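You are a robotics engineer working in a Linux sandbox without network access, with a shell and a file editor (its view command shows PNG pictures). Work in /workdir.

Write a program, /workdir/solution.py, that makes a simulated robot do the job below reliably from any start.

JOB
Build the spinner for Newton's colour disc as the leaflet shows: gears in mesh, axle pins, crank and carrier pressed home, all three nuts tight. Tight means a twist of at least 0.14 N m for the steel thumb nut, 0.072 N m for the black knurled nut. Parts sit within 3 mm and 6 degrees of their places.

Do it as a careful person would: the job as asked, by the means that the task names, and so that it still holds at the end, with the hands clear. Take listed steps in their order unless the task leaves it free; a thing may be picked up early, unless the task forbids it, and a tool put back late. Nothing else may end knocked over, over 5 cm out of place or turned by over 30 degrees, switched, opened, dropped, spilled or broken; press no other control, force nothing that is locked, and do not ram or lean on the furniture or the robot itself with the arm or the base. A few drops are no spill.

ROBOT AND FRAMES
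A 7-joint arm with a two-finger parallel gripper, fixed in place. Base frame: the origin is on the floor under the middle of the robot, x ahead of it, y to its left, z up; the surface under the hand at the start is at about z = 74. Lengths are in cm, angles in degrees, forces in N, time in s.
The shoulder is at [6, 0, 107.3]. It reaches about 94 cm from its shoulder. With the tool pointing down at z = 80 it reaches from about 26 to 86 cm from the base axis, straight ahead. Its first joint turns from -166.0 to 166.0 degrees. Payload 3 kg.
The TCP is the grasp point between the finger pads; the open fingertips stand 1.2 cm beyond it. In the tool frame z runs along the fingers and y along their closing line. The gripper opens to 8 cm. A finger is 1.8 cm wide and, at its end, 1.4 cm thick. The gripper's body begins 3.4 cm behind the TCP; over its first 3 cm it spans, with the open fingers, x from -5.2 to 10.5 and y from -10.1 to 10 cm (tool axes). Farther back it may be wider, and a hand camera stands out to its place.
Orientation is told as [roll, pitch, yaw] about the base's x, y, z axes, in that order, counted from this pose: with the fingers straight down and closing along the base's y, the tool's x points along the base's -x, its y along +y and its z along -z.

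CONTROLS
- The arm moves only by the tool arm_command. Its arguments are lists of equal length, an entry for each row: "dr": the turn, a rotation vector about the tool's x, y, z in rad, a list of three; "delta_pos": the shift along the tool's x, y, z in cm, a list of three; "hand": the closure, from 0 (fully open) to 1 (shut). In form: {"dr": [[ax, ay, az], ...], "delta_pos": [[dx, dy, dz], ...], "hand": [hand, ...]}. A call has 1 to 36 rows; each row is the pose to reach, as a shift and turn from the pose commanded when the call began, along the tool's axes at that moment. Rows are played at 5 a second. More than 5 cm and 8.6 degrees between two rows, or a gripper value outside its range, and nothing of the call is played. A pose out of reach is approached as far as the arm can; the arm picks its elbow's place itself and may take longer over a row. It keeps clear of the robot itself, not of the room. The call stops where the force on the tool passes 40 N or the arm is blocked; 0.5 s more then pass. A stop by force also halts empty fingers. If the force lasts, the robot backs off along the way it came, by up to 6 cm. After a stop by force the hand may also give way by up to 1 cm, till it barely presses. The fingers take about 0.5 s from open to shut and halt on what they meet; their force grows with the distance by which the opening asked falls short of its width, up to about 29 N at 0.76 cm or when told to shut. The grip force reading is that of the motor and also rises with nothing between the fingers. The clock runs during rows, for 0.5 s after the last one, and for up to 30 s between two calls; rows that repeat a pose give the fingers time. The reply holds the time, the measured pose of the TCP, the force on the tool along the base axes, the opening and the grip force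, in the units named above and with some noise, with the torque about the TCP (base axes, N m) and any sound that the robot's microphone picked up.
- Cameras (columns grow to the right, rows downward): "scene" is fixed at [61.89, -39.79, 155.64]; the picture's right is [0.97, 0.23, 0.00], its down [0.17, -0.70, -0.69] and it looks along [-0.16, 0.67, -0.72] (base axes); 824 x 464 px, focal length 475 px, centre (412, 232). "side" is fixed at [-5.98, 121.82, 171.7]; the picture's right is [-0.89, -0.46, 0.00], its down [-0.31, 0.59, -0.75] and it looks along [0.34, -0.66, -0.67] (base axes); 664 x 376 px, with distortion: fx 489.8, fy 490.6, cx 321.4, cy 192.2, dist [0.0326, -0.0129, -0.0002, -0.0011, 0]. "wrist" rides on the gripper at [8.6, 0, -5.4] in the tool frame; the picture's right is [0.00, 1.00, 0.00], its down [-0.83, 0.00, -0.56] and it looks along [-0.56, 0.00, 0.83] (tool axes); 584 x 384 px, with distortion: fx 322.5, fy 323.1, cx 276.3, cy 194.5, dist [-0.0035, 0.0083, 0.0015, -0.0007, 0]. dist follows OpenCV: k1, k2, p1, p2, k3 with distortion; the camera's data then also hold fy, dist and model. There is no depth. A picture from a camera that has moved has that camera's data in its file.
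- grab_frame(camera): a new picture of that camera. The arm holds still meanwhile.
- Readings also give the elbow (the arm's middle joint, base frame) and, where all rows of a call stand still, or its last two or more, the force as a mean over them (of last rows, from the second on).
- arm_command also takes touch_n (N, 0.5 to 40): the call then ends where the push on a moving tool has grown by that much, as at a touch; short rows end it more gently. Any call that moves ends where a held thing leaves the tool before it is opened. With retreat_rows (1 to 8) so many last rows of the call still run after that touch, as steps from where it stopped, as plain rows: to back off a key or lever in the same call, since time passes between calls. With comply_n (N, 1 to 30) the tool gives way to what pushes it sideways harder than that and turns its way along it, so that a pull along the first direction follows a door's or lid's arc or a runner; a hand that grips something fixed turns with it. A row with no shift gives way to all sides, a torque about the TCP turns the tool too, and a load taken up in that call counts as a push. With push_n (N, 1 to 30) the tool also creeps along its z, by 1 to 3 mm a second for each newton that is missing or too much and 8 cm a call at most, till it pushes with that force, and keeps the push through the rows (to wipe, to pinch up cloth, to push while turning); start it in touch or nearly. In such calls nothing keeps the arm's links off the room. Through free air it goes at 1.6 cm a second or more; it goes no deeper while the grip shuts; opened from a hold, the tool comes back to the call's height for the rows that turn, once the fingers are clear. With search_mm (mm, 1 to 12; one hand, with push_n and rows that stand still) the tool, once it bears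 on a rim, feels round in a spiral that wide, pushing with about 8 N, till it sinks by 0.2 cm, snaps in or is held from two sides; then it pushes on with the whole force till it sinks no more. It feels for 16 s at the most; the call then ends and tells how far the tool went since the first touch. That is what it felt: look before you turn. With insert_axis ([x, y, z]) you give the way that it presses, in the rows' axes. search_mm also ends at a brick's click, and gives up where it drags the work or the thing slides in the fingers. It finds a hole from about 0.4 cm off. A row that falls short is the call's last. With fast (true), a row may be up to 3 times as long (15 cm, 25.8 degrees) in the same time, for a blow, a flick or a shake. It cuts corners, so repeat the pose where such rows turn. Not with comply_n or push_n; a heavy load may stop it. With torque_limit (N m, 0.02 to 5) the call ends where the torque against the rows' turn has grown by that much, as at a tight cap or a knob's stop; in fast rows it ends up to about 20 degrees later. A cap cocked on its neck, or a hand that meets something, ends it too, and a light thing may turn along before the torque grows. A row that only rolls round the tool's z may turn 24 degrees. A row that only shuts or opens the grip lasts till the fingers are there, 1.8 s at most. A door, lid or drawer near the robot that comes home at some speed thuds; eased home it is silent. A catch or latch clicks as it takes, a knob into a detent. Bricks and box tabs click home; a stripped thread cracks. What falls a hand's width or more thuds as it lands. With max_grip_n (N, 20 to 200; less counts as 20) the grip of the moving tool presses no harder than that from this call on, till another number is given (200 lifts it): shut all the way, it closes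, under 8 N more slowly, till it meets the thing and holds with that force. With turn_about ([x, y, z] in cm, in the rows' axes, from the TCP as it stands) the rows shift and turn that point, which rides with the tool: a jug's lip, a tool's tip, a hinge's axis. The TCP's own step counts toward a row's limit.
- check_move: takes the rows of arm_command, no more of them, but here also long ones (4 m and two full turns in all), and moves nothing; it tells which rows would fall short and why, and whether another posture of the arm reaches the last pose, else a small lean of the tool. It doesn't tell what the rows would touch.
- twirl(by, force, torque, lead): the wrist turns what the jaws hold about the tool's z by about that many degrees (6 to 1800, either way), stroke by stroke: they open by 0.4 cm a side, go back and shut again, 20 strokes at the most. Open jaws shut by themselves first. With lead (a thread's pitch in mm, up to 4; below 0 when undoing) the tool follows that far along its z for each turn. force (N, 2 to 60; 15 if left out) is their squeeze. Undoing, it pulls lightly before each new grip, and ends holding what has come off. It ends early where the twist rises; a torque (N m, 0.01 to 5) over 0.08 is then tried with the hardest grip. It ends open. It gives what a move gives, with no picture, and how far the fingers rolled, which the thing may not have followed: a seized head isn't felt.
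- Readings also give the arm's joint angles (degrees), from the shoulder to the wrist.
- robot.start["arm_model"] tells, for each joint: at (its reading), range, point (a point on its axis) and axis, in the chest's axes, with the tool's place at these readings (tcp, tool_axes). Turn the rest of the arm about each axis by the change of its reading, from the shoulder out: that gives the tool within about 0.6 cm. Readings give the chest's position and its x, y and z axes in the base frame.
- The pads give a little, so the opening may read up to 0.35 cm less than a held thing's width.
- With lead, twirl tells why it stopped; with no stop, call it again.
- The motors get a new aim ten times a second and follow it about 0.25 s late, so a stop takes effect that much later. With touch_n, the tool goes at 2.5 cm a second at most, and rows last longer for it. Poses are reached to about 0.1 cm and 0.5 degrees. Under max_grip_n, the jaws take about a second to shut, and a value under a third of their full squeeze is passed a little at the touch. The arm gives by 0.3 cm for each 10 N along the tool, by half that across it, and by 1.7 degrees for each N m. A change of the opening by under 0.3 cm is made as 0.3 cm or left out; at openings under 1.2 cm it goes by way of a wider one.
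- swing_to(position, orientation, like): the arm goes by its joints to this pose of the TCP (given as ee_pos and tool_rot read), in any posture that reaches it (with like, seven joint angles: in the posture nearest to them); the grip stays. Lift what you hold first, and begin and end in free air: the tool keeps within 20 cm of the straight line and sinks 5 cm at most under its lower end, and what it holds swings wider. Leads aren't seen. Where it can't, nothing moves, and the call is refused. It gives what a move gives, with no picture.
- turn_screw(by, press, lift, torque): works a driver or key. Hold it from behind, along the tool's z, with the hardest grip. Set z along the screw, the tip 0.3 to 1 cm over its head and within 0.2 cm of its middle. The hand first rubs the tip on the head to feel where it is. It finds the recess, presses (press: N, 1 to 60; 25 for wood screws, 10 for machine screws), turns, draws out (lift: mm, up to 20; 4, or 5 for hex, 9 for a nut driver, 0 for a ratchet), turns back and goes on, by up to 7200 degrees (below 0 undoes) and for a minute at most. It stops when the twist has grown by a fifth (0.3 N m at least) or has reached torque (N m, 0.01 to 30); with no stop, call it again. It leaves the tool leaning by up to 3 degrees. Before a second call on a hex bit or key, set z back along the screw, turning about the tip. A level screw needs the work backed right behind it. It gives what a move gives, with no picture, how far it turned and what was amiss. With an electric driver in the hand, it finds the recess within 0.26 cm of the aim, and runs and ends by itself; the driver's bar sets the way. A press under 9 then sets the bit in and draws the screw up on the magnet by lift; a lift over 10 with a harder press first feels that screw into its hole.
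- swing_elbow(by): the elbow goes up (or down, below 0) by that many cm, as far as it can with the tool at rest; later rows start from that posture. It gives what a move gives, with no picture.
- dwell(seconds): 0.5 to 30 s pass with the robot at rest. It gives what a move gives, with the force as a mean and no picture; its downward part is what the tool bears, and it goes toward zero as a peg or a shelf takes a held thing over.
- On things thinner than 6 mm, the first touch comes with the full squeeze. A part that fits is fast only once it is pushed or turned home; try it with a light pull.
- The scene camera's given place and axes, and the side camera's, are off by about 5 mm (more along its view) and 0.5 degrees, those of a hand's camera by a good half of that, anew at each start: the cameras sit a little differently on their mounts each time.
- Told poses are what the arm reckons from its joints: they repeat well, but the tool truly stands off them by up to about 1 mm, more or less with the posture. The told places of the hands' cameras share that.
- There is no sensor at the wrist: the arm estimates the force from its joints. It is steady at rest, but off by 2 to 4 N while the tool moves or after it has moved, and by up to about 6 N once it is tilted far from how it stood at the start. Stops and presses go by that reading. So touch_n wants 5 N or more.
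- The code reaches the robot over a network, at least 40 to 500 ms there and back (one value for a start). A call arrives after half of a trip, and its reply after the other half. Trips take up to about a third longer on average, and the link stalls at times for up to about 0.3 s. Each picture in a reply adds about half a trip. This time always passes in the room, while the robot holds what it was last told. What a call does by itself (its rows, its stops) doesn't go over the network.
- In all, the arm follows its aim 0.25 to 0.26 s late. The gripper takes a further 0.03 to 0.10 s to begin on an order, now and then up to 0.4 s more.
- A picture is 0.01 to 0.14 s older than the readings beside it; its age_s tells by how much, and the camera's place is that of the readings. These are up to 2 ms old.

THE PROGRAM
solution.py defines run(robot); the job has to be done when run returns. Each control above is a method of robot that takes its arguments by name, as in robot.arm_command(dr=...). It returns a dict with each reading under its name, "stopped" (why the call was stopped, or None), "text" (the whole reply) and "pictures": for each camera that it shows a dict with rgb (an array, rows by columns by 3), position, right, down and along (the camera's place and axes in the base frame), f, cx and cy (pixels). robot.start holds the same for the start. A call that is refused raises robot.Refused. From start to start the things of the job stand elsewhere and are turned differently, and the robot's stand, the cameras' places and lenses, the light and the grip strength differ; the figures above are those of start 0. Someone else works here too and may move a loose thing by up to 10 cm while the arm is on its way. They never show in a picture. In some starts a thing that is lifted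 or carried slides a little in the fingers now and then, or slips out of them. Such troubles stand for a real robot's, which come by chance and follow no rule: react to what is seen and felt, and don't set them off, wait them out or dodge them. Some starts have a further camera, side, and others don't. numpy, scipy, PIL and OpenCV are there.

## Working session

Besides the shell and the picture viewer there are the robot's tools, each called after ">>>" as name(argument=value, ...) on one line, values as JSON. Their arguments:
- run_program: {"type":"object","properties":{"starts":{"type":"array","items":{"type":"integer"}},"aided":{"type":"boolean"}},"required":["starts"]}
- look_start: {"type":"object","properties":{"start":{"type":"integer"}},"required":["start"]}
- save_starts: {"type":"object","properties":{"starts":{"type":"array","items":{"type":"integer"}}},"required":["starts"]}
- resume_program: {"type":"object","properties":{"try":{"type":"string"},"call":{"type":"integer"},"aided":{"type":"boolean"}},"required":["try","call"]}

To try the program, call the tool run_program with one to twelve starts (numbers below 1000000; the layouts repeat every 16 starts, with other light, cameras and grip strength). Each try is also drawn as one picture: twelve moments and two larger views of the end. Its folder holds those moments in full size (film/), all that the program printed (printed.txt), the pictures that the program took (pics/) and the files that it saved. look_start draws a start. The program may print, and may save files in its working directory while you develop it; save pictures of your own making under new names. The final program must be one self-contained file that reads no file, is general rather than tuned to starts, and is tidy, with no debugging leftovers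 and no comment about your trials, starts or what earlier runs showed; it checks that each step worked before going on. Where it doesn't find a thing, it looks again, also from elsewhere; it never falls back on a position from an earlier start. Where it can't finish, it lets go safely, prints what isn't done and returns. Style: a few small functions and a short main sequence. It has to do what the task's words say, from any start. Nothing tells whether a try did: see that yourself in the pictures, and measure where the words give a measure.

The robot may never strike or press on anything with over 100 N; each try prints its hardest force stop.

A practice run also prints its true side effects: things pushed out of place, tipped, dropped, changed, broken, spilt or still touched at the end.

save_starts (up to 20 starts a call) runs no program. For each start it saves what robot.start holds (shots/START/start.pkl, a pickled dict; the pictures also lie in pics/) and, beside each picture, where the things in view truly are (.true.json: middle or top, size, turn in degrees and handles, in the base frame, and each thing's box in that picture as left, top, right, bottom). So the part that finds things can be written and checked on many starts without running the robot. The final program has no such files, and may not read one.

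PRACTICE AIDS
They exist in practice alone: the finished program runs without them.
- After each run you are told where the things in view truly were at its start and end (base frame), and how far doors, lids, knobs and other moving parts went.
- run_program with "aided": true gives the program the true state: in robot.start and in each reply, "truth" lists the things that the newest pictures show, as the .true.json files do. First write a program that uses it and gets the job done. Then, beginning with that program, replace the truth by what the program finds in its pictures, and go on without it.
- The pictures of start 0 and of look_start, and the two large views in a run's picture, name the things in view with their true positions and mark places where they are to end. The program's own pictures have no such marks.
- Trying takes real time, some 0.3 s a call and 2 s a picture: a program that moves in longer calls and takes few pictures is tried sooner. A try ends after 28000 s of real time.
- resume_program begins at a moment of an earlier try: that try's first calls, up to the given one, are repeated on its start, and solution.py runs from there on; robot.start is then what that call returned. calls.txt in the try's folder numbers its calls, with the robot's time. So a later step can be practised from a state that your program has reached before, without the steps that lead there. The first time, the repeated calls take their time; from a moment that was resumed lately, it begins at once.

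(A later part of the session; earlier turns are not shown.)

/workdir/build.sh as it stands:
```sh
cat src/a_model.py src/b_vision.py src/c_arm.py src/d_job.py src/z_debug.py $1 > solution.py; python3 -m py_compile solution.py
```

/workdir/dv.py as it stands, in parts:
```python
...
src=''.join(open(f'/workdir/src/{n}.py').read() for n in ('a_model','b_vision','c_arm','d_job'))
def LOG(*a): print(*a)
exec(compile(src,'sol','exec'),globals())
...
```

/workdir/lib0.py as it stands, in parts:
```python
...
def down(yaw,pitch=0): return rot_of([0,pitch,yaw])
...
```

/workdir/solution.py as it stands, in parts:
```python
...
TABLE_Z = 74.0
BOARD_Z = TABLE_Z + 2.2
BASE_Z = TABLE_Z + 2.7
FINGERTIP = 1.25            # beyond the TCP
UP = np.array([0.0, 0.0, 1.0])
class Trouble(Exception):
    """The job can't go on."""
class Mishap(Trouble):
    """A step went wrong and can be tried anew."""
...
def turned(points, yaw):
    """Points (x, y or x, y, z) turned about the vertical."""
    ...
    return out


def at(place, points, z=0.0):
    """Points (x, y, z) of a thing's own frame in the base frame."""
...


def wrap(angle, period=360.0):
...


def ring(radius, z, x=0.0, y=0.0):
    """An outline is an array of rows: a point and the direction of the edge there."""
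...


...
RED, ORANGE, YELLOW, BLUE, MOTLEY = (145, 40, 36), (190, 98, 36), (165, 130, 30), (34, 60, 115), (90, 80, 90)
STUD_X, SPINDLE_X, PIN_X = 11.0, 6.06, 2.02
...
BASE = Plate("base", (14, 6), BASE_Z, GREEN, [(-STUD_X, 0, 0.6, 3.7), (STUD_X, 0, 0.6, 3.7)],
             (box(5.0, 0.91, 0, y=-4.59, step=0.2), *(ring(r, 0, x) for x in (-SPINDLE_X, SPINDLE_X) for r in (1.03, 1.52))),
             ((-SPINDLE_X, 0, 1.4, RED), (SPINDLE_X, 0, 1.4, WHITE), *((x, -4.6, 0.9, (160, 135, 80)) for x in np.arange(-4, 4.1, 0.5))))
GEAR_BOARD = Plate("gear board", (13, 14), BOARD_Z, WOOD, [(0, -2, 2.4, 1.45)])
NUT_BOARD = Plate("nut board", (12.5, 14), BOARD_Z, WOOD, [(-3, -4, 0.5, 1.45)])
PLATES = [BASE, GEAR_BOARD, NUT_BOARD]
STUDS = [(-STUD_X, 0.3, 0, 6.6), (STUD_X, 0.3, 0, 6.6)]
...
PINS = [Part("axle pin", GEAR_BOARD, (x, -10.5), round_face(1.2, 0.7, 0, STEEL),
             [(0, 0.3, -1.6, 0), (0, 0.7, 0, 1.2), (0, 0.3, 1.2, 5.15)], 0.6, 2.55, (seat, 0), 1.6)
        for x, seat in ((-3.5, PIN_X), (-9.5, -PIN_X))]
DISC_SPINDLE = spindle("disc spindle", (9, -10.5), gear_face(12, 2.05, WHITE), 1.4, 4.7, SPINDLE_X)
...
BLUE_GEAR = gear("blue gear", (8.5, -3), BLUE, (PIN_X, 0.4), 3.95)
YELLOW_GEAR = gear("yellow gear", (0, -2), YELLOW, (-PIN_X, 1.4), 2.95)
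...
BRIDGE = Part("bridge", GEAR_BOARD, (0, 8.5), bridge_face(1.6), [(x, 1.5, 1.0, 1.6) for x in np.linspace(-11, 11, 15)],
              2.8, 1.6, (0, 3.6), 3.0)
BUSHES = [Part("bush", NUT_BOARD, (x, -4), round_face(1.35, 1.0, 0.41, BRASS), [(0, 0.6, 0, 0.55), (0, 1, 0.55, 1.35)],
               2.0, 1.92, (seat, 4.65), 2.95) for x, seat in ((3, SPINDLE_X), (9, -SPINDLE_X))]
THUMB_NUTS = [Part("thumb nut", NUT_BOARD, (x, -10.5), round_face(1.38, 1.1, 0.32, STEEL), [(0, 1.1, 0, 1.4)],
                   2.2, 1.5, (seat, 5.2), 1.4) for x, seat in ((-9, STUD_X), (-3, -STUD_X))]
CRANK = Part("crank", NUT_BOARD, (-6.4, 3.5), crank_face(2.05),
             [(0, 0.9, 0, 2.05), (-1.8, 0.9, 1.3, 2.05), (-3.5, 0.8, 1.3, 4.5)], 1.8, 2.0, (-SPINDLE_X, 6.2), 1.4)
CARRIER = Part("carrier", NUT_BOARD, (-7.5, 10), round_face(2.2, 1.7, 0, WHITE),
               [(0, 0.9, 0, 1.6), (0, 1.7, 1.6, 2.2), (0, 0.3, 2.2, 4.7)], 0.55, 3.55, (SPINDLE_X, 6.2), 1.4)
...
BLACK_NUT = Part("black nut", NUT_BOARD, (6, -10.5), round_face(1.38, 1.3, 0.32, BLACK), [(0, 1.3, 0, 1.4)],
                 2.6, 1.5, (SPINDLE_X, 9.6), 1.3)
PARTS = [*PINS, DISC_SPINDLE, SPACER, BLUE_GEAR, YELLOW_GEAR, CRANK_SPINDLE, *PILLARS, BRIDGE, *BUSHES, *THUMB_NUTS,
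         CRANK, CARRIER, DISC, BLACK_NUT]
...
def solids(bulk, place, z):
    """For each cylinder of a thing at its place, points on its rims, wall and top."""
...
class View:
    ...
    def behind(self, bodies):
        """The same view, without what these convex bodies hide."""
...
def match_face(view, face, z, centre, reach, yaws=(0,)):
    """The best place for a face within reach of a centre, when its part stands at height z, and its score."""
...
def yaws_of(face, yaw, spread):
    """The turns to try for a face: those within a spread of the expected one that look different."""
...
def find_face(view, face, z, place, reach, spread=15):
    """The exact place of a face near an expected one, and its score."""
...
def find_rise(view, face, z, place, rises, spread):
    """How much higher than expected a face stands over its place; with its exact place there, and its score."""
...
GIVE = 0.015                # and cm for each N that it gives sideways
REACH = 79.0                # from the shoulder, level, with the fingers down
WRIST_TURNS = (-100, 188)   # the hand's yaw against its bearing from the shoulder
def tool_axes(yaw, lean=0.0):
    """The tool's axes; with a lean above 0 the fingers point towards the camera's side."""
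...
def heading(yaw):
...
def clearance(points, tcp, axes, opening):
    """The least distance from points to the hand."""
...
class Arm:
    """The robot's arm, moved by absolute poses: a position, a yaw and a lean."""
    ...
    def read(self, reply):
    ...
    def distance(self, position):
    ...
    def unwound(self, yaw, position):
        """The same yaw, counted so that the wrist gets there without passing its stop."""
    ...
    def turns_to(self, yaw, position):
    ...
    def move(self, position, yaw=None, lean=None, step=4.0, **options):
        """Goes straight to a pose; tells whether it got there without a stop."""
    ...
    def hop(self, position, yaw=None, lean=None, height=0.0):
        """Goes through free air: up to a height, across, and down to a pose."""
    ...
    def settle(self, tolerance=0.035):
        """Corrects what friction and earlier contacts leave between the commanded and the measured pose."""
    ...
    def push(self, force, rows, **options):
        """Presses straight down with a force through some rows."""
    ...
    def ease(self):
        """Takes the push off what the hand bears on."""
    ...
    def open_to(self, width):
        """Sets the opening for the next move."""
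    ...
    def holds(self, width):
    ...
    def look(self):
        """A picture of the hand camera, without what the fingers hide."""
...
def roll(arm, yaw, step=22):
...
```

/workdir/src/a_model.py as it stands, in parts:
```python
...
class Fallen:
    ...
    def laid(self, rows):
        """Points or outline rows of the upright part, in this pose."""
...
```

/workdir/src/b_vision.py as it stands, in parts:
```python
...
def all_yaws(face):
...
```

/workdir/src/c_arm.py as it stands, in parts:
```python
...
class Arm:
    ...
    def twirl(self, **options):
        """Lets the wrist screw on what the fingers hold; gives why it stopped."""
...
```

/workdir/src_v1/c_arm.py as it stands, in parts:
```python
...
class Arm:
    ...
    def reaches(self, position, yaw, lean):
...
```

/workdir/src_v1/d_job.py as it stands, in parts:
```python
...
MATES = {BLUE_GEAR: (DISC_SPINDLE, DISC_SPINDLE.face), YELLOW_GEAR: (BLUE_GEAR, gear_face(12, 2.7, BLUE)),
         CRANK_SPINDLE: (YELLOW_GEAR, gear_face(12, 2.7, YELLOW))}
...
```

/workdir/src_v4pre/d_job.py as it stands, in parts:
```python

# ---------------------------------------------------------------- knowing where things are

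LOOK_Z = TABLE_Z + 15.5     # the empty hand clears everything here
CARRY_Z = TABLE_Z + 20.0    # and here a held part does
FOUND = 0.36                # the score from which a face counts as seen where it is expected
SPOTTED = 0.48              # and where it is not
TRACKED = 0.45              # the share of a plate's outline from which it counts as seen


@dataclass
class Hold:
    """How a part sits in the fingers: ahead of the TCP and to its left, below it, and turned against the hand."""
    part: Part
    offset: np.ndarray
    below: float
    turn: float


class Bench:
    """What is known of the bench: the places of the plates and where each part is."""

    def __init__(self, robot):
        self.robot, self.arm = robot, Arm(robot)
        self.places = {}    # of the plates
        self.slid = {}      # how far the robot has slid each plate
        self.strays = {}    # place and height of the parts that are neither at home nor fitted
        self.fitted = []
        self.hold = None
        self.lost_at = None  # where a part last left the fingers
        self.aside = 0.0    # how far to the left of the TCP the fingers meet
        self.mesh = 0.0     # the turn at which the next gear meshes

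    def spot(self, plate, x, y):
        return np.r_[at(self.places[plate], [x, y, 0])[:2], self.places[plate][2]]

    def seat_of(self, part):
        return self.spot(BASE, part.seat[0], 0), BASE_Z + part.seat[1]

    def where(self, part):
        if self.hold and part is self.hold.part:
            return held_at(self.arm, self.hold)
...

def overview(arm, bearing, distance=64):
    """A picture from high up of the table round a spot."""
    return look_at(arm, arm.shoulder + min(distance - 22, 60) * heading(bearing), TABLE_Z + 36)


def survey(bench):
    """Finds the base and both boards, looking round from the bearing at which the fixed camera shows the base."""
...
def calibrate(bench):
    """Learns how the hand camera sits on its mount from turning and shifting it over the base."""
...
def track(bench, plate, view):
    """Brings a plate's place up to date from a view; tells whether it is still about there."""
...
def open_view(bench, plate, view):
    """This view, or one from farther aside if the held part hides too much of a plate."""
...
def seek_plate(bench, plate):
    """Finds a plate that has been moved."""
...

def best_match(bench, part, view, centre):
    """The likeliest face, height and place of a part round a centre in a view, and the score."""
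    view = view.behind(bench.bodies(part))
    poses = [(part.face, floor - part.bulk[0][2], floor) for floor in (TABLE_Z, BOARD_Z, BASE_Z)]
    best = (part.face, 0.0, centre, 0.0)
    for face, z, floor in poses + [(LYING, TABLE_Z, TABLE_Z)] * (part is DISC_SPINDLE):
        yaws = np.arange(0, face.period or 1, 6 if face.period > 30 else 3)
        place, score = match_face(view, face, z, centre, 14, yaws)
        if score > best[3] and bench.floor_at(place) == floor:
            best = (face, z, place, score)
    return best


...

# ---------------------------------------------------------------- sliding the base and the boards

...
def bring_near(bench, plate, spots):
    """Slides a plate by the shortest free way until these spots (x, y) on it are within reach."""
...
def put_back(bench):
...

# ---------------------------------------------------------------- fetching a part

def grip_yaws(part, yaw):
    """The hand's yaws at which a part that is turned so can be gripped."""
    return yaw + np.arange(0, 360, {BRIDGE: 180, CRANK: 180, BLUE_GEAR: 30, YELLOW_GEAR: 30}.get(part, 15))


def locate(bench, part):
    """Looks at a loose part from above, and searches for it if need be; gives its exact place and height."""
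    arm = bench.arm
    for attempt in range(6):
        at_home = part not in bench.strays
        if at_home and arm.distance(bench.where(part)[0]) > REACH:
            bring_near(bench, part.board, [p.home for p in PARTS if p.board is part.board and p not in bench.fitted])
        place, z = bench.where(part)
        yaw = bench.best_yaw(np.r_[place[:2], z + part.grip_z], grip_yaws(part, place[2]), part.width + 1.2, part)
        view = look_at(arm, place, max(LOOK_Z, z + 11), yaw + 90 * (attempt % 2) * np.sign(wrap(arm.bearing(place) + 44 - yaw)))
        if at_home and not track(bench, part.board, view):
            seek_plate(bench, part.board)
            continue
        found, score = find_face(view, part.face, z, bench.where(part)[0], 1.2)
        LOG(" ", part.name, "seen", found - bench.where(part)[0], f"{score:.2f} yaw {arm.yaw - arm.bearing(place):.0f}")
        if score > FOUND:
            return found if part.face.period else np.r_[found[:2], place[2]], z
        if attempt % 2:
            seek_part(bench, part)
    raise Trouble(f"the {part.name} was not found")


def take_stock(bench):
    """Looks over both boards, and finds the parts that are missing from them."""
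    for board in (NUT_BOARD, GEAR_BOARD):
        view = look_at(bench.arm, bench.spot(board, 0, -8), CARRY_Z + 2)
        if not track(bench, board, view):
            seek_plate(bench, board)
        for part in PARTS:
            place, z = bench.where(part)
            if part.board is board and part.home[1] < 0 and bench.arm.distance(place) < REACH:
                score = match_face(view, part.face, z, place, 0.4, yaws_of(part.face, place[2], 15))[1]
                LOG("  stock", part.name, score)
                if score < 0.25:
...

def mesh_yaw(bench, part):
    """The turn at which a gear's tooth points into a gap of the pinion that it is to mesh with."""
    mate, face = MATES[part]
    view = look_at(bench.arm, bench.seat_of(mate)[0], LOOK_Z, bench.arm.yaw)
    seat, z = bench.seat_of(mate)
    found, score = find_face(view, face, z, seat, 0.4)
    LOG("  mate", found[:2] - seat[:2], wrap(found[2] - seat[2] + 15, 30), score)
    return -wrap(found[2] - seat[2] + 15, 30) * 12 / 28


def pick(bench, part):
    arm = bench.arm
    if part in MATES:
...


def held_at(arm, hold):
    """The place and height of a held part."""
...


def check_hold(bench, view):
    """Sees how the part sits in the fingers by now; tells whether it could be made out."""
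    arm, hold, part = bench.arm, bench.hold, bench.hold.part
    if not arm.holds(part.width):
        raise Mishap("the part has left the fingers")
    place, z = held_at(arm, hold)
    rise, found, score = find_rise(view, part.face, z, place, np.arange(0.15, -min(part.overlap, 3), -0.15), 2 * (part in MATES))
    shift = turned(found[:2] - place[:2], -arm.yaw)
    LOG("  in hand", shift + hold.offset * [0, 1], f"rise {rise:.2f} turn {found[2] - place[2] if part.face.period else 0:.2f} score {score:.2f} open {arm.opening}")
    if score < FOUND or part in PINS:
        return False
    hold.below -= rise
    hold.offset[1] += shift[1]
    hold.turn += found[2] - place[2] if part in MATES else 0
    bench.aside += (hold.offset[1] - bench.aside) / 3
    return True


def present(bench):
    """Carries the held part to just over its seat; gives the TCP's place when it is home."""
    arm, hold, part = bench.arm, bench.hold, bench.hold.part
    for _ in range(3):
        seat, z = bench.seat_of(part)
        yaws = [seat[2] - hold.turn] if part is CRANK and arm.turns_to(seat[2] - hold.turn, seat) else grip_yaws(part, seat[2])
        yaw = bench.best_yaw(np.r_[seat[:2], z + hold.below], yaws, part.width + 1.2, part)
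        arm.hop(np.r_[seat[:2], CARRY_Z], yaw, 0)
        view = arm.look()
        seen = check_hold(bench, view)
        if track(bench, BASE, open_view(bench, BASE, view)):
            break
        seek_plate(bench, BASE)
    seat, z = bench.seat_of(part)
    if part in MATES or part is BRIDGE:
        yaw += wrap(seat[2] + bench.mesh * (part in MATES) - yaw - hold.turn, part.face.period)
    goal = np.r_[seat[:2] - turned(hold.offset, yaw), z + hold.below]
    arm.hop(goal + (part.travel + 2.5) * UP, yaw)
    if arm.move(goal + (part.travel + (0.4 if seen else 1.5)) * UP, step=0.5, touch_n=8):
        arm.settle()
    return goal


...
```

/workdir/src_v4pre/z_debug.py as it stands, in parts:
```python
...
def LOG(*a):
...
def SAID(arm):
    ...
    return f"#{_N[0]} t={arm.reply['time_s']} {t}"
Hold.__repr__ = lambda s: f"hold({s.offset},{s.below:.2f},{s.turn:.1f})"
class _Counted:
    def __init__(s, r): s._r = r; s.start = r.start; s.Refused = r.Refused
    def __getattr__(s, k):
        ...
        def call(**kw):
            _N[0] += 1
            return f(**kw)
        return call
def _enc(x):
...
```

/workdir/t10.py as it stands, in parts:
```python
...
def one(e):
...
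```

```bash
cd /workdir && python3 - <<'EOF'
s=open('src_v4pre/d_job.py').read()
def between(a,b): return s[s.index(a):s.index(b)]
head='''

# ---------------------------------------------------------------- knowing where things are

LOOK_Z = TABLE_Z + 15.5     # the empty hand clears everything here
CARRY_Z = TABLE_Z + 20.0    # and here a held part does
NEAR_SIDE = 70.0            # a low hand within this distance from the shoulder stays clear of the leaflet
FAINT = 0.26                # the score from which a face may be there
FOUND = 0.36                # from which it counts as seen where it is expected
SPOTTED = 0.40              # and where it is not
TRACKED = 0.45              # the share of a plate's outline from which it counts as seen


@dataclass
class Hold:
    """How a part sits in the fingers: ahead of the TCP and to its left, below it, and turned against the hand."""
    part: Part
    offset: np.ndarray
    below: float
    turn: float


@dataclass
class Find:
    """A part as it is seen resting on a floor."""
    face: Face
    floor: float
    place: np.ndarray
    score: float


class Bench:
    """What is known of the bench: the places of the plates and where each part is."""

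    def __init__(self, robot):
        self.robot, self.arm = robot, Arm(robot)
        self.places = {}    # of the plates
        self.slid = {}      # how far the robot has slid each plate
        self.fitted = {}    # the parts on the base, and how far each stands over its seat
        self.strays = {}    # place and height of the parts that stand elsewhere than at home
        self.lost = {}      # where the parts that have to be searched for were last had
        self.hold = None
        self.tried = []     # the places at which the hand has gone for a lost part
        self.doubts = []
        self.aside = 0.0    # how far to the left of the TCP the fingers meet
        self.mesh = 0.0     # the turn at which the next gear meshes

    def spot(self, plate, x, y):
        return np.r_[at(self.places[plate], [x, y, 0])[:2], self.places[plate][2]]

    def home_of(self, part):
        return self.spot(part.board, *part.home), BOARD_Z

    def seat_of(self, part):
        return self.spot(BASE, part.seat[0], 0), BASE_Z + part.seat[1]

    def where(self, part):
        if self.hold and part is self.hold.part:
            return held_at(self.arm, self.hold)
        return self.seat_of(part) if part in self.fitted else self.strays.get(part) or self.home_of(part)

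    def at_home(self, part):
        return part not in [*self.fitted, *self.strays, *self.lost, self.hold and self.hold.part]

    def lose(self, part, position):
        self.fitted.pop(part, None)
        self.strays.pop(part, None)
        self.lost[part], self.hold = np.r_[position[:2], 0], None

    def floor_at(self, place):
        return max([TABLE_Z] + [plate.z for plate in PLATES if not plate.gap(self.places[plate], place[:2])])

    def bodies(self, without=None):
        """The studs and the parts, as points on their cylinders."""
        known = [part for part in PARTS if part is not without and part not in self.lost]
        return solids(STUDS, self.places[BASE], BASE_Z) + [body for part in known for body in solids(part.bulk, *self.where(part))]

    def obstacles(self, without=None):
        """Points on the bodies and on the pegs that parts have left bare."""
        bare = [part for part in (*self.fitted, *self.strays, *self.lost) if part.bottom >= 0]
        pegs = [solids([(x, min(radius, 1), 0, 1.6) for x, radius, _, _ in part.bulk], *self.home_of(part)) for part in bare]
        return np.vstack(sum(pegs, self.bodies(without)))

    def patches(self, plate):
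        """What a plate looks like from above, with the parts that are on it."""
        patches = list(plate.patches)
        for part in PARTS:
            if part in self.fitted and plate is BASE or self.at_home(part) and plate is part.board:
                x, y = (part.seat[0], 0) if plate is BASE else part.home
                patches += [(x + dx, y, radius, MOTLEY if radius > 4 else part.face.colour) for dx, radius, _, _ in part.bulk]
        return patches

    def best_pose(self, poses, opening, without=None):
        """Of these poses (TCP, yaw, lean), the one that leaves the hand the most room, with little turning and near the first lean."""
        arm, obstacles = self.arm, self.obstacles(without)
        tops = np.vstack([at(self.places[plate], plate.top, plate.z) for plate in PLATES])
        table = GEAR_BOARD.top + TABLE_Z * UP

        def merit(pose):
            tcp, yaw, lean = pose
            floors = np.vstack([tops, table + tcp * [1, 1, 0]])
            points = np.vstack([obstacles, floors[np.linalg.norm((floors - tcp)[:, :2], axis=1) > 4]])
            points = np.vstack([points[np.linalg.norm(points - tcp, axis=1) < 20], tcp - 50 * UP])
            room = clearance(points, tcp, tool_axes(yaw, lean), opening)
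            turn = arm.unwound(yaw, tcp) - arm.bearing(tcp) - np.mean(WRIST_TURNS)
            return 40 * min(room, 0.5) + 4 * min(room, 1.3) - abs(turn) / 100 - abs(lean - poses[0][2]) / 4
        return max((pose for pose in poses if arm.turns_to(pose[1], pose[0])), key=merit)

    def best_yaw(self, tcp, yaws, opening, without=None):
        return self.best_pose([(tcp, yaw, 0) for yaw in yaws], opening, without)[1]

    def free_spots(self, part):
        """The spots (x, y, z) on the plates with the most room for setting a part down."""
        obstacles, rooms, spots = self.obstacles(part)[:, :2], [], []
        for plate, x, y in itertools.product(PLATES, range(-9, 10, 3), range(-10, 11, 2)):
            spots.append(np.r_[self.spot(plate, x, y)[:2], plate.z])
            room = min(np.linalg.norm(obstacles - spots[-1][:2], axis=1).min(), *(np.add(plate.half, 1) - np.abs([x, y])), 7)
            rooms.append(room - max(abs(self.arm.distance(spots[-1]) - NEAR_SIDE + 10) - 8, 0) / 2)
        return [spots[k] for k in np.argsort(rooms)[::-1][:8] if rooms[k] > max(rooms) - 1]


def look_at(arm, place, z=LOOK_Z, yaw=None, reach=REACH):
    """A picture with the hand over a place, or as near to it as the arm reaches."""
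    bearing = arm.bearing(place)
    spot = arm.shoulder[:2] + np.clip(arm.distance(place), 36, reach) * heading(bearing)[:2]
    arm.hop(np.r_[spot, z], bearing if yaw is None else yaw, 0)
    return arm.look()


'''
mid=between('def overview(','def best_match(')
grip='''# ---------------------------------------------------------------- gripping and setting down

def take(arm, tcp, yaw, width, slack=1.2):
    """Comes down round a thing of a known width and grips it."""
    arm.open_to(width + slack)
    arm.hop(tcp + 4 * UP, yaw, 0)
    if not arm.move(tcp, step=0.5, touch_n=10):
        LOG("  BUMP", arm.position - tcp, arm.force, SAID(arm))
        raise Mishap("the hand met something on its way down")
    arm.settle(0.06)
    arm.grip(0)
    if not arm.holds(width):
        LOG("  MISS", arm.opening, SAID(arm))
        raise Mishap("the fingers missed their hold")


def scoop(arm, tcp, yaw, lean, width):
    """Grips a thing whose place is only roughly known, with the fingers just clear of what they touch on the way down."""
    arm.open_to(width + 2)
    arm.hop(tcp + 4 * UP, yaw, lean)
    if not arm.move(tcp, step=0.3, touch_n=6):
        arm.move(np.r_[tcp[:2], arm.position[2] + 0.1])
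    arm.settle(0.06)
    arm.grip(0)
    LOG("  scoop", arm.position - tcp, arm.opening, arm.force, f"yaw {yaw - arm.bearing(tcp):.0f} lean {lean}", SAID(arm))
    if arm.opening < 0.25:
        raise Mishap("the fingers missed their hold")


def release(arm, width):
    """Opens the fingers and draws them up."""
    arm.ease()
    arm.grip(width)
    arm.move(arm.aim + 4 * UP, step=1.5)
    arm.open_to(8)
    arm.hop(np.r_[arm.aim[:2], max(LOOK_Z, arm.aim[2] + 5)])


def lower(arm, goal):
    """Lowers the hand until it bears on something; gives how far it then is above the goal."""
    arm.move(np.r_[arm.aim[:2], goal[2] - 0.5], step=0.25, touch_n=7)
    LOG("  lower", arm.position - goal, arm.force, SAID(arm))
    return arm.position[2] - goal[2]


def feel_round(arm, width=3):
    """Feels for an opening under the held part, in a spiral so many mm wide; tells whether it found one."""
    arm.push(12, [arm.pose] * 4, search_mm=width)
    LOG("  search", arm.force, SAID(arm))
    return "sank" in (arm.reply["stopped"] or "")


def enter(arm, goal, travel, width=3):
    """Lowers a held part until it has entered its seat; gives how far the hand then is above the goal."""
    for wider in (0, 2):
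        gap = lower(arm, goal)
        if gap < travel - 0.4:
            return gap
        if feel_round(arm, width + wider):
            return lower(arm, goal)
        arm.move(goal + (gap + 0.4) * UP, step=0.3)
        arm.settle()
    raise Mishap("the part does not enter")


def set_down(bench, part, foot, leans):
    """Stands a held part in its hole or, if it has none, on a free spot; foot is the middle of its lower end in the tool's axes."""
    arm = bench.arm
    in_hole = part.bottom < 0
    spots = [np.r_[bench.home_of(part)[0][:2], BOARD_Z + part.bottom]] if in_hole else bench.free_spots(part)
    poses = [(spot - tool_axes(yaw, lean) @ foot, yaw, lean) for spot in spots
             for lean in (leans[:1] if in_hole else leans) for yaw in arm.bearing(spot) + np.arange(-60, 61, 15)]
    goal, yaw, lean = bench.best_pose([(np.r_[tcp[:2], max(tcp[2], BOARD_Z + 1.6)], *rest) for tcp, *rest in poses], part.width + 1.2, part)
    spot = goal + tool_axes(yaw, lean) @ foot
    arm.hop(goal + 4 * UP, yaw, lean, height=CARRY_Z + 4)
    LOG("  set down", spot, f"yaw {yaw - arm.bearing(spot):.0f} lean {lean} of {leans[0]}", arm.position - goal, arm.opening, arm.reply["joint angles"])
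    if arm.move(goal + 2.1 * UP, step=0.5, touch_n=8):
        arm.settle()
    bench.lose(part, spot)
    enter(arm, goal, 1.4, 5) if in_hole else lower(arm, goal)
    release(arm, part.width + 1.2)
    del bench.lost[part]
    if not in_hole:
        bench.strays[part] = (np.r_[spot[:2], 0], bench.floor_at(spot) - part.bottom)


def put_down(bench):
    hold = bench.hold
    set_down(bench, hold.part, np.r_[-hold.offset[0], hold.offset[1], hold.below - hold.part.bottom], [0])


# ---------------------------------------------------------------- getting back a part that has fallen or been moved

def best_find(views, poses, floors, centre, reach, yaws=None):
    finds = [Find(face, floor, *match_face(views, face, floor + lift, centre, reach, all_yaws(face) if yaws is None else yaws))
             for face, lift in poses for floor in floors]
    return max(finds, key=lambda find: find.score + 0.03 * (find.floor in (TABLE_Z, BOARD_Z, BASE_Z)))


def examine(bench, part, lead):
    """Looks at a spot from three sides; gives the pose of a part that agrees best with all three."""
    arm, bodies, finds = bench.arm, bench.bodies(part), []
    views = [look_at(arm, lead, LOOK_Z + 2, arm.bearing(lead) + turn, NEAR_SIDE + 2).behind(bodies) for turn in (-75, 45, 165)]
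    floors = TABLE_Z + np.array([0, 0.45, 0.9, 1.35, 1.8, 2.2, 2.7, 3.15, 3.6])
    for pose in part.poses:
        place = best_find(views, [pose], floors[[0, 3, 6]], lead, 3).place
        finds.append(best_find(views, [pose], floors, place, 1, yaws_of(pose[0], place[2], 4.5)))
    LOG("    examine", *[f"| {getattr(f.face, 'tip', 0)}: {f.place} +{f.floor - TABLE_Z:.2f} {f.score:.2f}" for f in finds], TRUTH(bench, part))
    return max(finds, key=lambda find: find.score)


def search(bench, part):
    """Looks for a part round the place where it was last had; a find that has led to nothing before counts for less."""
    arm, last, finds = bench.arm, bench.lost[part], []
    spots = [last] + [last + 17 * heading(arm.bearing(last) + angle) for angle in (180, 120, -120, 60, -60, 0)]
    for turn, spot in itertools.product((0, 90), spots):
        yaw = arm.bearing(spot) + turn
        view = look_at(arm, spot - 4 * heading(yaw), CARRY_Z, yaw, NEAR_SIDE + 2).behind(bench.bodies(part))
        for _ in range(3):
            seen = [at(find.place, ring(1.5, 0.5)[:, :3], find.floor) for find in finds]
            lead = best_find([view.behind(seen)], part.poses, (TABLE_Z, BOARD_Z + 0.25), spot, 14)
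            LOG("  SEARCH", part.name, spot[:2], getattr(lead.face, "tip", 0), lead.floor, lead.place, lead.score)
            if lead.score < FAINT or arm.distance(lead.place) > REACH + 2:
                break
            find = examine(bench, part, lead.place)
            find.score -= 0.08 * sum(np.linalg.norm((place - find.place)[:2]) < 2 for place in bench.tried)
            if find.score > SPOTTED:
                return find
            finds.append(find)
    if max([0] + [find.score for find in finds]) < FAINT:
        raise Trouble(f"the {part.name} was not found")
    return max(finds, key=lambda find: find.score)


def lay_out(bench, part, find):
    """Moves a part as it lies to a free spot, turned so that the leaning hand can come at it; gives how it lies there."""
    arm, fallen = bench.arm, find.face is not part.face
    height = max(find.face.z if fallen else part.grip_z - part.bottom, FINGERTIP + 0.1)
    tcp = np.r_[find.place[:2], find.floor + height]
    yaw = bench.best_yaw(tcp, find.place[2] + np.array([0, 180]) if fallen else grip_yaws(part, find.place[2]), part.width + 2, part)
    scoop(arm, tcp - 0.5 * fallen * UP, yaw, 0, part.width)
    poses = [(spot + 1.6 * UP + (part.top - part.bottom) / 6 * heading(along), along, 45 * fallen)
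             for spot in bench.free_spots(part) for along in arm.bearing(spot) + np.arange(100, 181, 20)]
    tcp, along, _ = bench.best_pose(poses, part.width + 2, part)
    goal = tcp + (height - 1.6) * UP
    arm.hop(goal + 2 * UP, along + yaw - find.place[2], height=CARRY_Z)
    LOG("  lay", goal, along - arm.bearing(tcp), arm.opening)
    lower(arm, goal)
    release(arm, arm.opening + 2)
    bench.lose(part, goal)
    return examine(bench, part, goal)


def stand_up(bench, part, find):
    """Takes a fallen part near its top with the hand leaning, and leans the hand over the other way to stand it up."""
    arm, face, lean = bench.arm, find.face, 45
    tcp = at(find.place, face.laid(max(face.grip, part.top - 1.5) * UP), find.floor)
    tcp[2] = max(tcp[2], find.floor + 1.62)
    scoop(arm, tcp, find.place[2], lean, part.width)
    foot = (at(find.place, face.laid(part.bottom * UP), find.floor) - arm.position) @ tool_axes(arm.yaw, lean)
    set_down(bench, part, np.r_[foot[0], bench.aside, foot[2]], lean - face.tip + np.arange(0, 21, 5))


def recover(bench, part):
    """Finds a lost part and leaves it standing at a known place."""
    find = search(bench, part)
    bench.tried.append(find.place)
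    at_home = find.face is part.face and np.linalg.norm((find.place - bench.home_of(part)[0])[:2]) < 0.5
    if not at_home and (find.face is not part.face or abs(find.floor - bench.floor_at(find.place)) > 0.55):
        find = lay_out(bench, part, find)
        if find.score < FAINT:
            raise Mishap("the part is not where it was laid")
    if find.face is not part.face:
        return stand_up(bench, part, find)
    del bench.lost[part]
    if not at_home:
        bench.strays[part] = (find.place, bench.floor_at(find.place) - part.bottom)


'''
slide=between('# ---------------------------------------------------------------- sliding the base','# ---------------------------------------------------------------- fetching a part')
fetch='''# ---------------------------------------------------------------- fetching a part

def grip_yaws(part, yaw):
    """The hand's yaws at which a part that is turned so can be gripped."""
    return yaw + np.arange(0, 360, {BRIDGE: 180, CRANK: 180, BLUE_GEAR: 30, YELLOW_GEAR: 30}.get(part, 15))


def locate(bench, part):
    """Looks at a loose part from above, and searches for it if need be; gives its exact place and height."""
    arm, misses = bench.arm, 0
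    for _ in range(8):
        if part in bench.lost:
            recover(bench, part)
        at_home = bench.at_home(part)
        if at_home and arm.distance(bench.where(part)[0]) > REACH:
            bring_near(bench, part.board, [p.home for p in PARTS if p.board is part.board and bench.at_home(p)])
        place, z = bench.where(part)
        yaw = bench.best_yaw(np.r_[place[:2], z + part.grip_z], grip_yaws(part, place[2]), part.width + 1.2, part)
        view = look_at(arm, place, max(LOOK_Z, z + 11), yaw + 90 * (misses % 2) * np.sign(wrap(arm.bearing(place) + 44 - yaw)))
        if at_home and not track(bench, part.board, view):
            seek_plate(bench, part.board)
            continue
        place, z = bench.where(part)
        found, score = find_face(view.behind([] if at_home else bench.bodies(part)), part.face, z, place, 0.35 if at_home else 1.2)
        LOG(" ", part.name, "seen", found - place, f"{score:.2f} yaw {arm.yaw - arm.bearing(place):.0f}")
        if score > (FAINT if misses % 2 else FOUND):
            return found if part.face.period else np.r_[found[:2], place[2]], z
        misses += 1
        if misses % 2 == 0:
            bench.lose(part, place)
    raise Trouble(f"the {part.name} was not found")


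def take_stock(bench):
    """Looks over both boards, and finds the parts that are missing from them."""
    for board in (NUT_BOARD, GEAR_BOARD):
        view = look_at(bench.arm, bench.spot(board, 0, -8), CARRY_Z + 2)
        if not track(bench, board, view):
            seek_plate(bench, board)
        for part in PARTS:
            place, z = bench.where(part)
            if part.board is board and part.home[1] < 0 and bench.arm.distance(place) < REACH:
                score = match_face([view], part.face, z, place, 0.4, yaws_of(part.face, place[2], 15))[1]
                LOG("  stock", part.name, score)
                if score < 0.2:
                    locate(bench, part)


'''+between('def mesh_yaw(','def pick(')+'''def grasp(bench, part, place, z):
    """Grips a part that stands at a place and height."""
    arm = bench.arm
    tcp = np.r_[place[:2], z + max(part.grip_z, (part.bottom + FINGERTIP + 0.1) * (part in bench.strays))]
    yaw = bench.best_yaw(tcp, grip_yaws(part, place[2]), part.width + 1.2, part)
    take(arm, tcp - bench.aside * heading(yaw + 90), yaw, part.width)
    ahead = (place[:2] - arm.position[:2]) @ heading(yaw)[:2]
    bench.hold = Hold(part, np.array([ahead, bench.aside]), arm.position[2] - z, place[2] - yaw)
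    LOG("  grip", arm.opening, arm.force, bench.hold)


def pick(bench, part):
    arm = bench.arm
    if part in MATES:
        bench.mesh = mesh_yaw(bench, part)
    grasp(bench, part, *locate(bench, part))
    bench.strays.pop(part, None)
    bench.tried.clear()
    if not arm.move(arm.aim + 2.2 * UP, step=0.6):
        raise Mishap("the part could not be lifted: " + arm.reply["stopped"])


'''+between('def held_at(','def check_hold(')+'''def check_hold(bench, view):
    """Sees how the part sits in the fingers by now; tells whether it could be made out."""
    arm, hold, part = bench.arm, bench.hold, bench.hold.part
    if not arm.holds(part.width):
        raise Mishap("the part has left the fingers")
    place, z = held_at(arm, hold)
    rise, found, score = find_rise(view, part.face, z, place, np.arange(0.15, -0.5, -0.15), 2 * (part in MATES))
    shift = turned(found[:2] - place[:2], -arm.yaw)
    LOG("  in hand", shift + hold.offset * [0, 1], f"rise {rise:.2f} turn {found[2] - place[2] if part.face.period else 0:.2f} score {score:.2f} open {arm.opening}")
    if score < FOUND or part in PINS:
        return False
    hold.below -= rise
    hold.offset[1] += shift[1]
    hold.turn += found[2] - place[2] if part in MATES else 0
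    bench.aside += (hold.offset[1] - bench.aside) / 3
    return True


def carry_low(bench, seat):
    """Carries the held part up to the side of the base, no higher than it has to be to clear what is on the way."""
    arm, part = bench.arm, bench.hold.part
    way = list(itertools.takewhile(lambda p: BASE.gap(bench.places[BASE], p) > 4, np.linspace(arm.aim[:2], seat[:2], 30)))
    if len(way) > 5:
        points = bench.obstacles(part)
        apart = np.linalg.norm(points[:, None, :2] - way, axis=2).min(1)
        size = max(2.5, *(abs(x) + radius for x, radius, _, _ in part.bulk))
        under_part = points[apart < size + 2, 2].max(initial=BOARD_Z + 1.8) + part.top - part.bottom + FINGERTIP + 1
        z = max(under_part, points[apart < 13, 2].max(initial=0) - 1.5, arm.aim[2])
        arm.hop(np.r_[way[-1], min(z, CARRY_Z)], arm.yaw + arm.bearing(way[-1]) - arm.bearing(arm.aim))


def present(bench, part):
    """Brings a part to just over its seat; gives the TCP's place when it is home."""
    if not bench.hold:
        bring_near(bench, BASE, [(-STUD_X, 0), (STUD_X, 0)])
        pick(bench, part)
        carry_low(bench, bench.seat_of(part)[0])
    arm, hold = bench.arm, bench.hold
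    for _ in range(3):
        seat, z = bench.seat_of(part)
        yaws = [seat[2] - hold.turn] if part is CRANK and arm.turns_to(seat[2] - hold.turn, seat) else grip_yaws(part, seat[2])
        yaw = bench.best_yaw(np.r_[seat[:2], z + hold.below], yaws, part.width + 1.2, part)
        arm.hop(np.r_[seat[:2], CARRY_Z], yaw, 0)
        view = arm.look()
        seen = check_hold(bench, view)
        if track(bench, BASE, open_view(bench, BASE, view)):
            break
        seek_plate(bench, BASE)
    seat, z = bench.seat_of(part)
    if part in MATES or part is BRIDGE:
        yaw += wrap(seat[2] + bench.mesh * (part in MATES) - yaw - hold.turn, part.face.period)
    goal = np.r_[seat[:2] - turned(hold.offset, yaw), z + hold.below]
    arm.hop(goal + (part.travel + 2.5) * UP, yaw)
    if arm.move(goal + (part.travel + (0.4 if seen else 1.0)) * UP, step=0.5, touch_n=8):
        arm.settle()
    return goal


def grip_anew(bench, part):
    """Grips a part that is on its seat but not home; gives the TCP's place when it is home."""
    (seat, z), rise = bench.seat_of(part), bench.fitted[part]
    if part is CRANK:
        seat[2] += crank_turn(bench)
    bench.lose(part, seat)
    grasp(bench, part, seat, z + rise)
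    del bench.lost[part]
    return np.r_[bench.arm.aim[:2], z + bench.hold.below]


# ---------------------------------------------------------------- joining; each way tells whether the part was felt to go home

def press(arm, force):
    """Presses down, and gives way to what pushes the hand aside."""
    arm.push(force, [arm.pose + np.r_[arm.force[:2] * GIVE * (arm.force[2] > 10), 0, 0, 0]] * 7)


def wiggle(arm, angle):
    arm.push(6, [arm.pose + [0, 0, 0, angle * np.sin(a), 0] for a in np.linspace(0, 2 * np.pi, 17)])
    LOG("  wiggle", arm.force, SAID(arm))


def slide_on(arm, part, goal):
    """Lowers a held part onto its seat, feeling for the way where it catches."""
    gap = enter(arm, goal, part.travel)
    for attempt in range(4):
        if gap < 0.3:
            break
        if part in MATES and gap < 1.2 or part is BRIDGE and attempt % 2:
            wiggle(arm, 1.5 if part is BRIDGE else 7)
        elif not feel_round(arm):
            arm.move(goal + (gap + 0.1) * UP, step=0.3)
        gap = lower(arm, goal)
    if part in BUSHES:
        press(arm, 12)
        press(arm, 25)
        gap = arm.position[2] - goal[2]
        LOG("  bush press", arm.position - goal, arm.force, SAID(arm))
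    return abs(gap) < 0.3 and arm.holds(part.width)


def press_on(arm, part, goal):
    """Enters a held part into a tight fit and presses it until it snaps home."""
    enter(arm, goal, part.travel)
    for force in (15, 25, 30, 30, 30, 30):
        press(arm, force)
        LOG("  press", force, arm.position - goal, arm.force, SAID(arm))
        if "snap" in arm.heard:
            return True
    return False


def screw_on(arm, part, goal):
    """Screws a thumb nut down until it has twice in a row withstood more than the twist that it needs."""
    enter(arm, goal, part.travel)
    tight = 0
    for _ in range(7):
        why = arm.twirl(by=1800, force=25, torque=0.22, lead=1.0)
        LOG("  twirl", arm.position - goal, arm.force, SAID(arm))
        tight = tight + 1 if "rose to the torque" in why else 0
        if tight == 2 or "nothing" in why:
            break
        arm.move(np.r_[arm.aim[:2], max(arm.aim[2], goal[2])])
    return tight == 2


def wind_back(arm, part, spot, force):
    """Lets go of a nut, rolls the hand back for a full stroke, grips the nut anew and bears down on it."""
    arm.ease()
    arm.grip(part.width + 0.8)
    arm.move(spot)
    arm.roll(arm.bearing(spot) + WRIST_TURNS[1] - 12 - arm.yaw)
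    arm.settle(0.06)
    arm.grip(0)
    if not arm.holds(part.width):
        raise Mishap("the nut has left its stud")
    arm.push(force, [arm.pose] * 4)


def screw_on_spindle(arm, part, goal):
    """Screws the black nut down and tightens it. The spindle would turn along, so the hand brakes it by bearing on the nut."""
    enter(arm, goal, part.travel)
    spot = np.r_[arm.aim[:2], goal[2] + 0.1]
    for _ in range(10):
        wind_back(arm, part, spot, 10)
        arm.roll(-264, push_n=10)
        LOG("  stroke", arm.position - goal, arm.force, SAID(arm))
    for aside in (0.3, 0.4, 0.5):
        wind_back(arm, part, spot, 30)
        arm.push(30, [arm.pose + np.r_[aside * heading(arm.bearing(spot)), 0, 0]] * 4)
        arm.roll(-90, step=4, push_n=30, torque_limit=0.4)
        LOG("  loaded", arm.position - goal, arm.force, arm.reply["wrist_torque"], SAID(arm))
        held = [not arm.roll(-18, step=3, push_n=30, torque_limit=0.12) for _ in range(4)]
        LOG("  held", held, arm.force, arm.heard)
        arm.move(np.r_[spot[:2], arm.aim[2]], step=0.2)
        if sum(held) >= 3:
            return True
    return False


JOINS = {**dict.fromkeys([*PINS, CRANK, CARRIER], press_on), **dict.fromkeys(THUMB_NUTS, screw_on), BLACK_NUT: screw_on_spindle}


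# ---------------------------------------------------------------- the steps of the job

def inspect(bench, part, gap):
    """How far over its seat a part is seen to stand, which can't be much more than the gap that was felt; and the score."""
    view = bench.arm.look()
    track(bench, BASE, view)
    seat, z = bench.seat_of(part)
    seat[2] += 180 * (part is CRANK and abs(wrap(bench.arm.yaw + bench.turn - seat[2])) > 90)
    rises = np.arange(-0.15, np.clip(gap, 0, 3) + 0.6, 0.15)
    rise, found, score = find_rise(view, part.face, z, seat, rises, 15 if part in (*MATES, DISC_SPINDLE, CRANK) else 2)
    LOG("  seated", turned(found[:2] - seat[:2], -bench.arm.yaw), f"rise {rise:.2f} score {score:.2f}")
    return rise, score


def fit(bench, part):
    """Joins a part, and checks by feel and by sight that it is home."""
    arm, again = bench.arm, part in bench.fitted
    goal = grip_anew(bench, part) if again else present(bench, part)
    felt_home = JOINS.get(part, slide_on)(arm, part, goal)
    gap = arm.position[2] - goal[2]
    bench.turn, bench.hold, bench.fitted[part] = bench.hold.turn, None, gap
    release(arm, part.width + 1.2)
    rise, score = inspect(bench, part, gap)
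    bench.fitted[part] = rise if score > FOUND else max(gap, 0)
    if felt_home and (again or bench.fitted[part] < 0.3):
        return
    if score < FAINT - 0.05 and not felt_home:
        bench.lose(part, goal)
    elif again and gap < 0.2:
        return bench.doubts.append(f"the {part.name} is on its seat, but was not felt to be fast")
    raise Mishap(f"the {part.name} is not home")


def crank_turn(bench):
    """How far the crank is turned from the way that the leaflet shows."""
    view = look_at(bench.arm, bench.seat_of(CRANK)[0], CARRY_Z, bench.arm.bearing(bench.seat_of(CRANK)[0]) + 44)
    track(bench, BASE, view)
    seat, z = bench.seat_of(CRANK)
    place, score = match_face([view], CRANK.face, z, seat, 0.25, seat[2] + np.arange(-180, 180, 2))
    LOG("  crank", place - seat, score)
    return place[2] - seat[2] if score > FAINT else 0.0


def set_crank(bench):
    """Turns the crank back by what tightening the black nut has turned it."""
    arm = bench.arm
    for _ in range(3):
        turn = crank_turn(bench)
        if abs(turn) < 3:
            return
        seat, z = bench.seat_of(CRANK)
        tcp, back = np.r_[seat[:2], z + CRANK.grip_z], np.clip(-turn, -100, 100)
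        yaws = [yaw for yaw in grip_yaws(CRANK, seat[2] + turn) if abs(arm.unwound(yaw, tcp) + back - arm.bearing(tcp) - 44) < 144]
        take(arm, tcp, bench.best_yaw(tcp, yaws, CRANK.width + 1.2, CRANK), CRANK.width)
        arm.roll(back, step=3, torque_limit=0.8)
        LOG("  turned", arm.force, SAID(arm))
        release(arm, CRANK.width + 1.2)


def back_off(bench, start_over):
    """Gets the hand clear after a mishap; a part that it still has is kept, or put down to start over."""
    arm, shut = bench.arm, bench.arm.hand == 1
    if bench.hold and arm.holds(bench.hold.part.width):
        arm.move(np.r_[arm.aim[:2], max(arm.aim[2], CARRY_Z)], step=1.0)
        return put_down(bench) if start_over else None
    for part in [bench.hold.part] if bench.hold else list(bench.lost) * shut:
        bench.lose(part, arm.position)
    release(arm, min(arm.opening + 1.2, 8))


def persist(step, bench, *what):
    """Does a step, and tries it anew after a mishap."""
    last = None
    for attempt in range(8):
        try:
            if last:
                back_off(bench, attempt % 3 == 0)
            return step(bench, *what)
        except Mishap as mishap:
            LOG("  MISHAP", mishap, bench.arm.position, bench.arm.opening, SAID(bench.arm))
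            last = mishap
    raise Trouble(last)


def assemble(bench):
    for part in PARTS:
        if part not in bench.fitted:
            persist(fit, bench, part)
    persist(set_crank, bench)


def leave(bench):
    """Puts down what the hand still has, slides the boards back and lifts the hand clear."""
    if bench.hold or bench.arm.hand == 1:
        back_off(bench, True)
    put_back(bench)
    overview(bench.arm, bench.arm.bearing(bench.places.get(BASE, bench.arm.aim)))


def run(robot):
    bench = Bench(robot)
    try:
        survey(bench)
        calibrate(bench)
        persist(take_stock, bench)
        assemble(bench)
    except Trouble as trouble:
        LOG("NOT DONE", trouble)
        print(f"Not done: {trouble}. Still to fit:", ", ".join(part.name for part in PARTS if part not in bench.fitted) or "nothing")
    try:
        persist(leave, bench)
    except Trouble as trouble:
        print(f"The bench is not tidy: {trouble}.")
    for doubt in bench.doubts:
        print(f"Not sure: {doubt}.")
    LOG("END", bench.doubts, SAID(bench.arm))
'''
open('src/d_job.py','w').write(head+mid+grip+slide+fetch)
z=open('src/z_debug.py').read()
z=z.replace('Hold.__repr__','''def TRUTH(bench, part):
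    names = {"spacer": "orange spacer", "blue gear": "blue double gear", "yellow gear": "yellow double gear", "bridge": "bridge bar", "bush": "flanged bush", "thumb nut": "steel thumb nut", "crank": "red crank"}
    things = bench.arm.reply.get("truth") or getattr(bench.robot, "last_truth", None) or []
    things = things.get("things", []) if isinstance(things, dict) else things
    return " TRUE " + " ".join(f"{t['centre']} tilt {t['tilt']}" for t in things if names.get(part.name, part.name) in t["name"]) if things else ""
Hold.__repr__''')
z=z.replace('''            return f(**kw)
''','''            out = f(**kw)
            if k == "grab_frame": s.last_truth = out.get("truth")
            return out
''').replace("s.Refused = r.Refused","s.Refused = r.Refused; s.last_truth = None")
open('src/z_debug.py','w').write(z)
EOF
sed -i 's/^def LOG(\*a): print(\*a)/def LOG(*a): print(*a)\ndef TRUTH(*a): return ""/' dv.py
sh build.sh && wc -l solution.py && cat t10.py | head -50
```

```text
1578 solution.py
from dv import *
import dataclasses,collections,sys
from multiprocessing import Pool
cv2.setNumThreads(1)
S=pickle.load(open('set.pkl','rb'))
def one(e):
    kind,k,f,mount,place,z,op=e; part=PARTS[k]; v=wview(f,mount,op); r=[]
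    for face in (dataclasses.replace(part.face,skirt=None),part.face):
        if kind=='home':
            p,s=find_face(v,face,z,place,1.2); r.append((np.linalg.norm((p-place)[:2]),s))
        else:
            rises=np.arange(0.15,-1.6,-0.15) if kind=='hand' else np.arange(-0.15,2.1,0.15)
            rise,p,s=find_rise(v,face,z,place,rises,(2*(part in MATES)) if kind=='hand' else 15 if part in (*MATES,DISC_SPINDLE) else 2); r.append((rise,s))
    return (part.name,kind),r
if __name__=='__main__':
    seen=collections.Counter(); T=[]
    for e in S[::-1]:
        key=(PARTS[e[1]].name,e[0]); seen[key]+=1
        if seen[key]<=12 and PARTS[e[1]].face.skirt is not None: T.append(e)
    R=collections.defaultdict(list)
    for key,r in Pool(2).map(one,T): R[key].append(r)
    for key in sorted(R):
        a=np.array(R[key]); 
        print(f'{key[0]:13s} {key[1]} n={len(a):2d} ', ' | '.join(f'bad {int((abs(a[:,i,0])>0.3).sum())} med {np.median(a[:,i,0]):5.2f} sd {1.48*np.median(abs(a[:,i,0]-np.median(a[:,i,0]))):.2f} score {a[:,i,1].min():.2f}/{np.median(a[:,i,1]):.2f}' for i in (0,1)))
```

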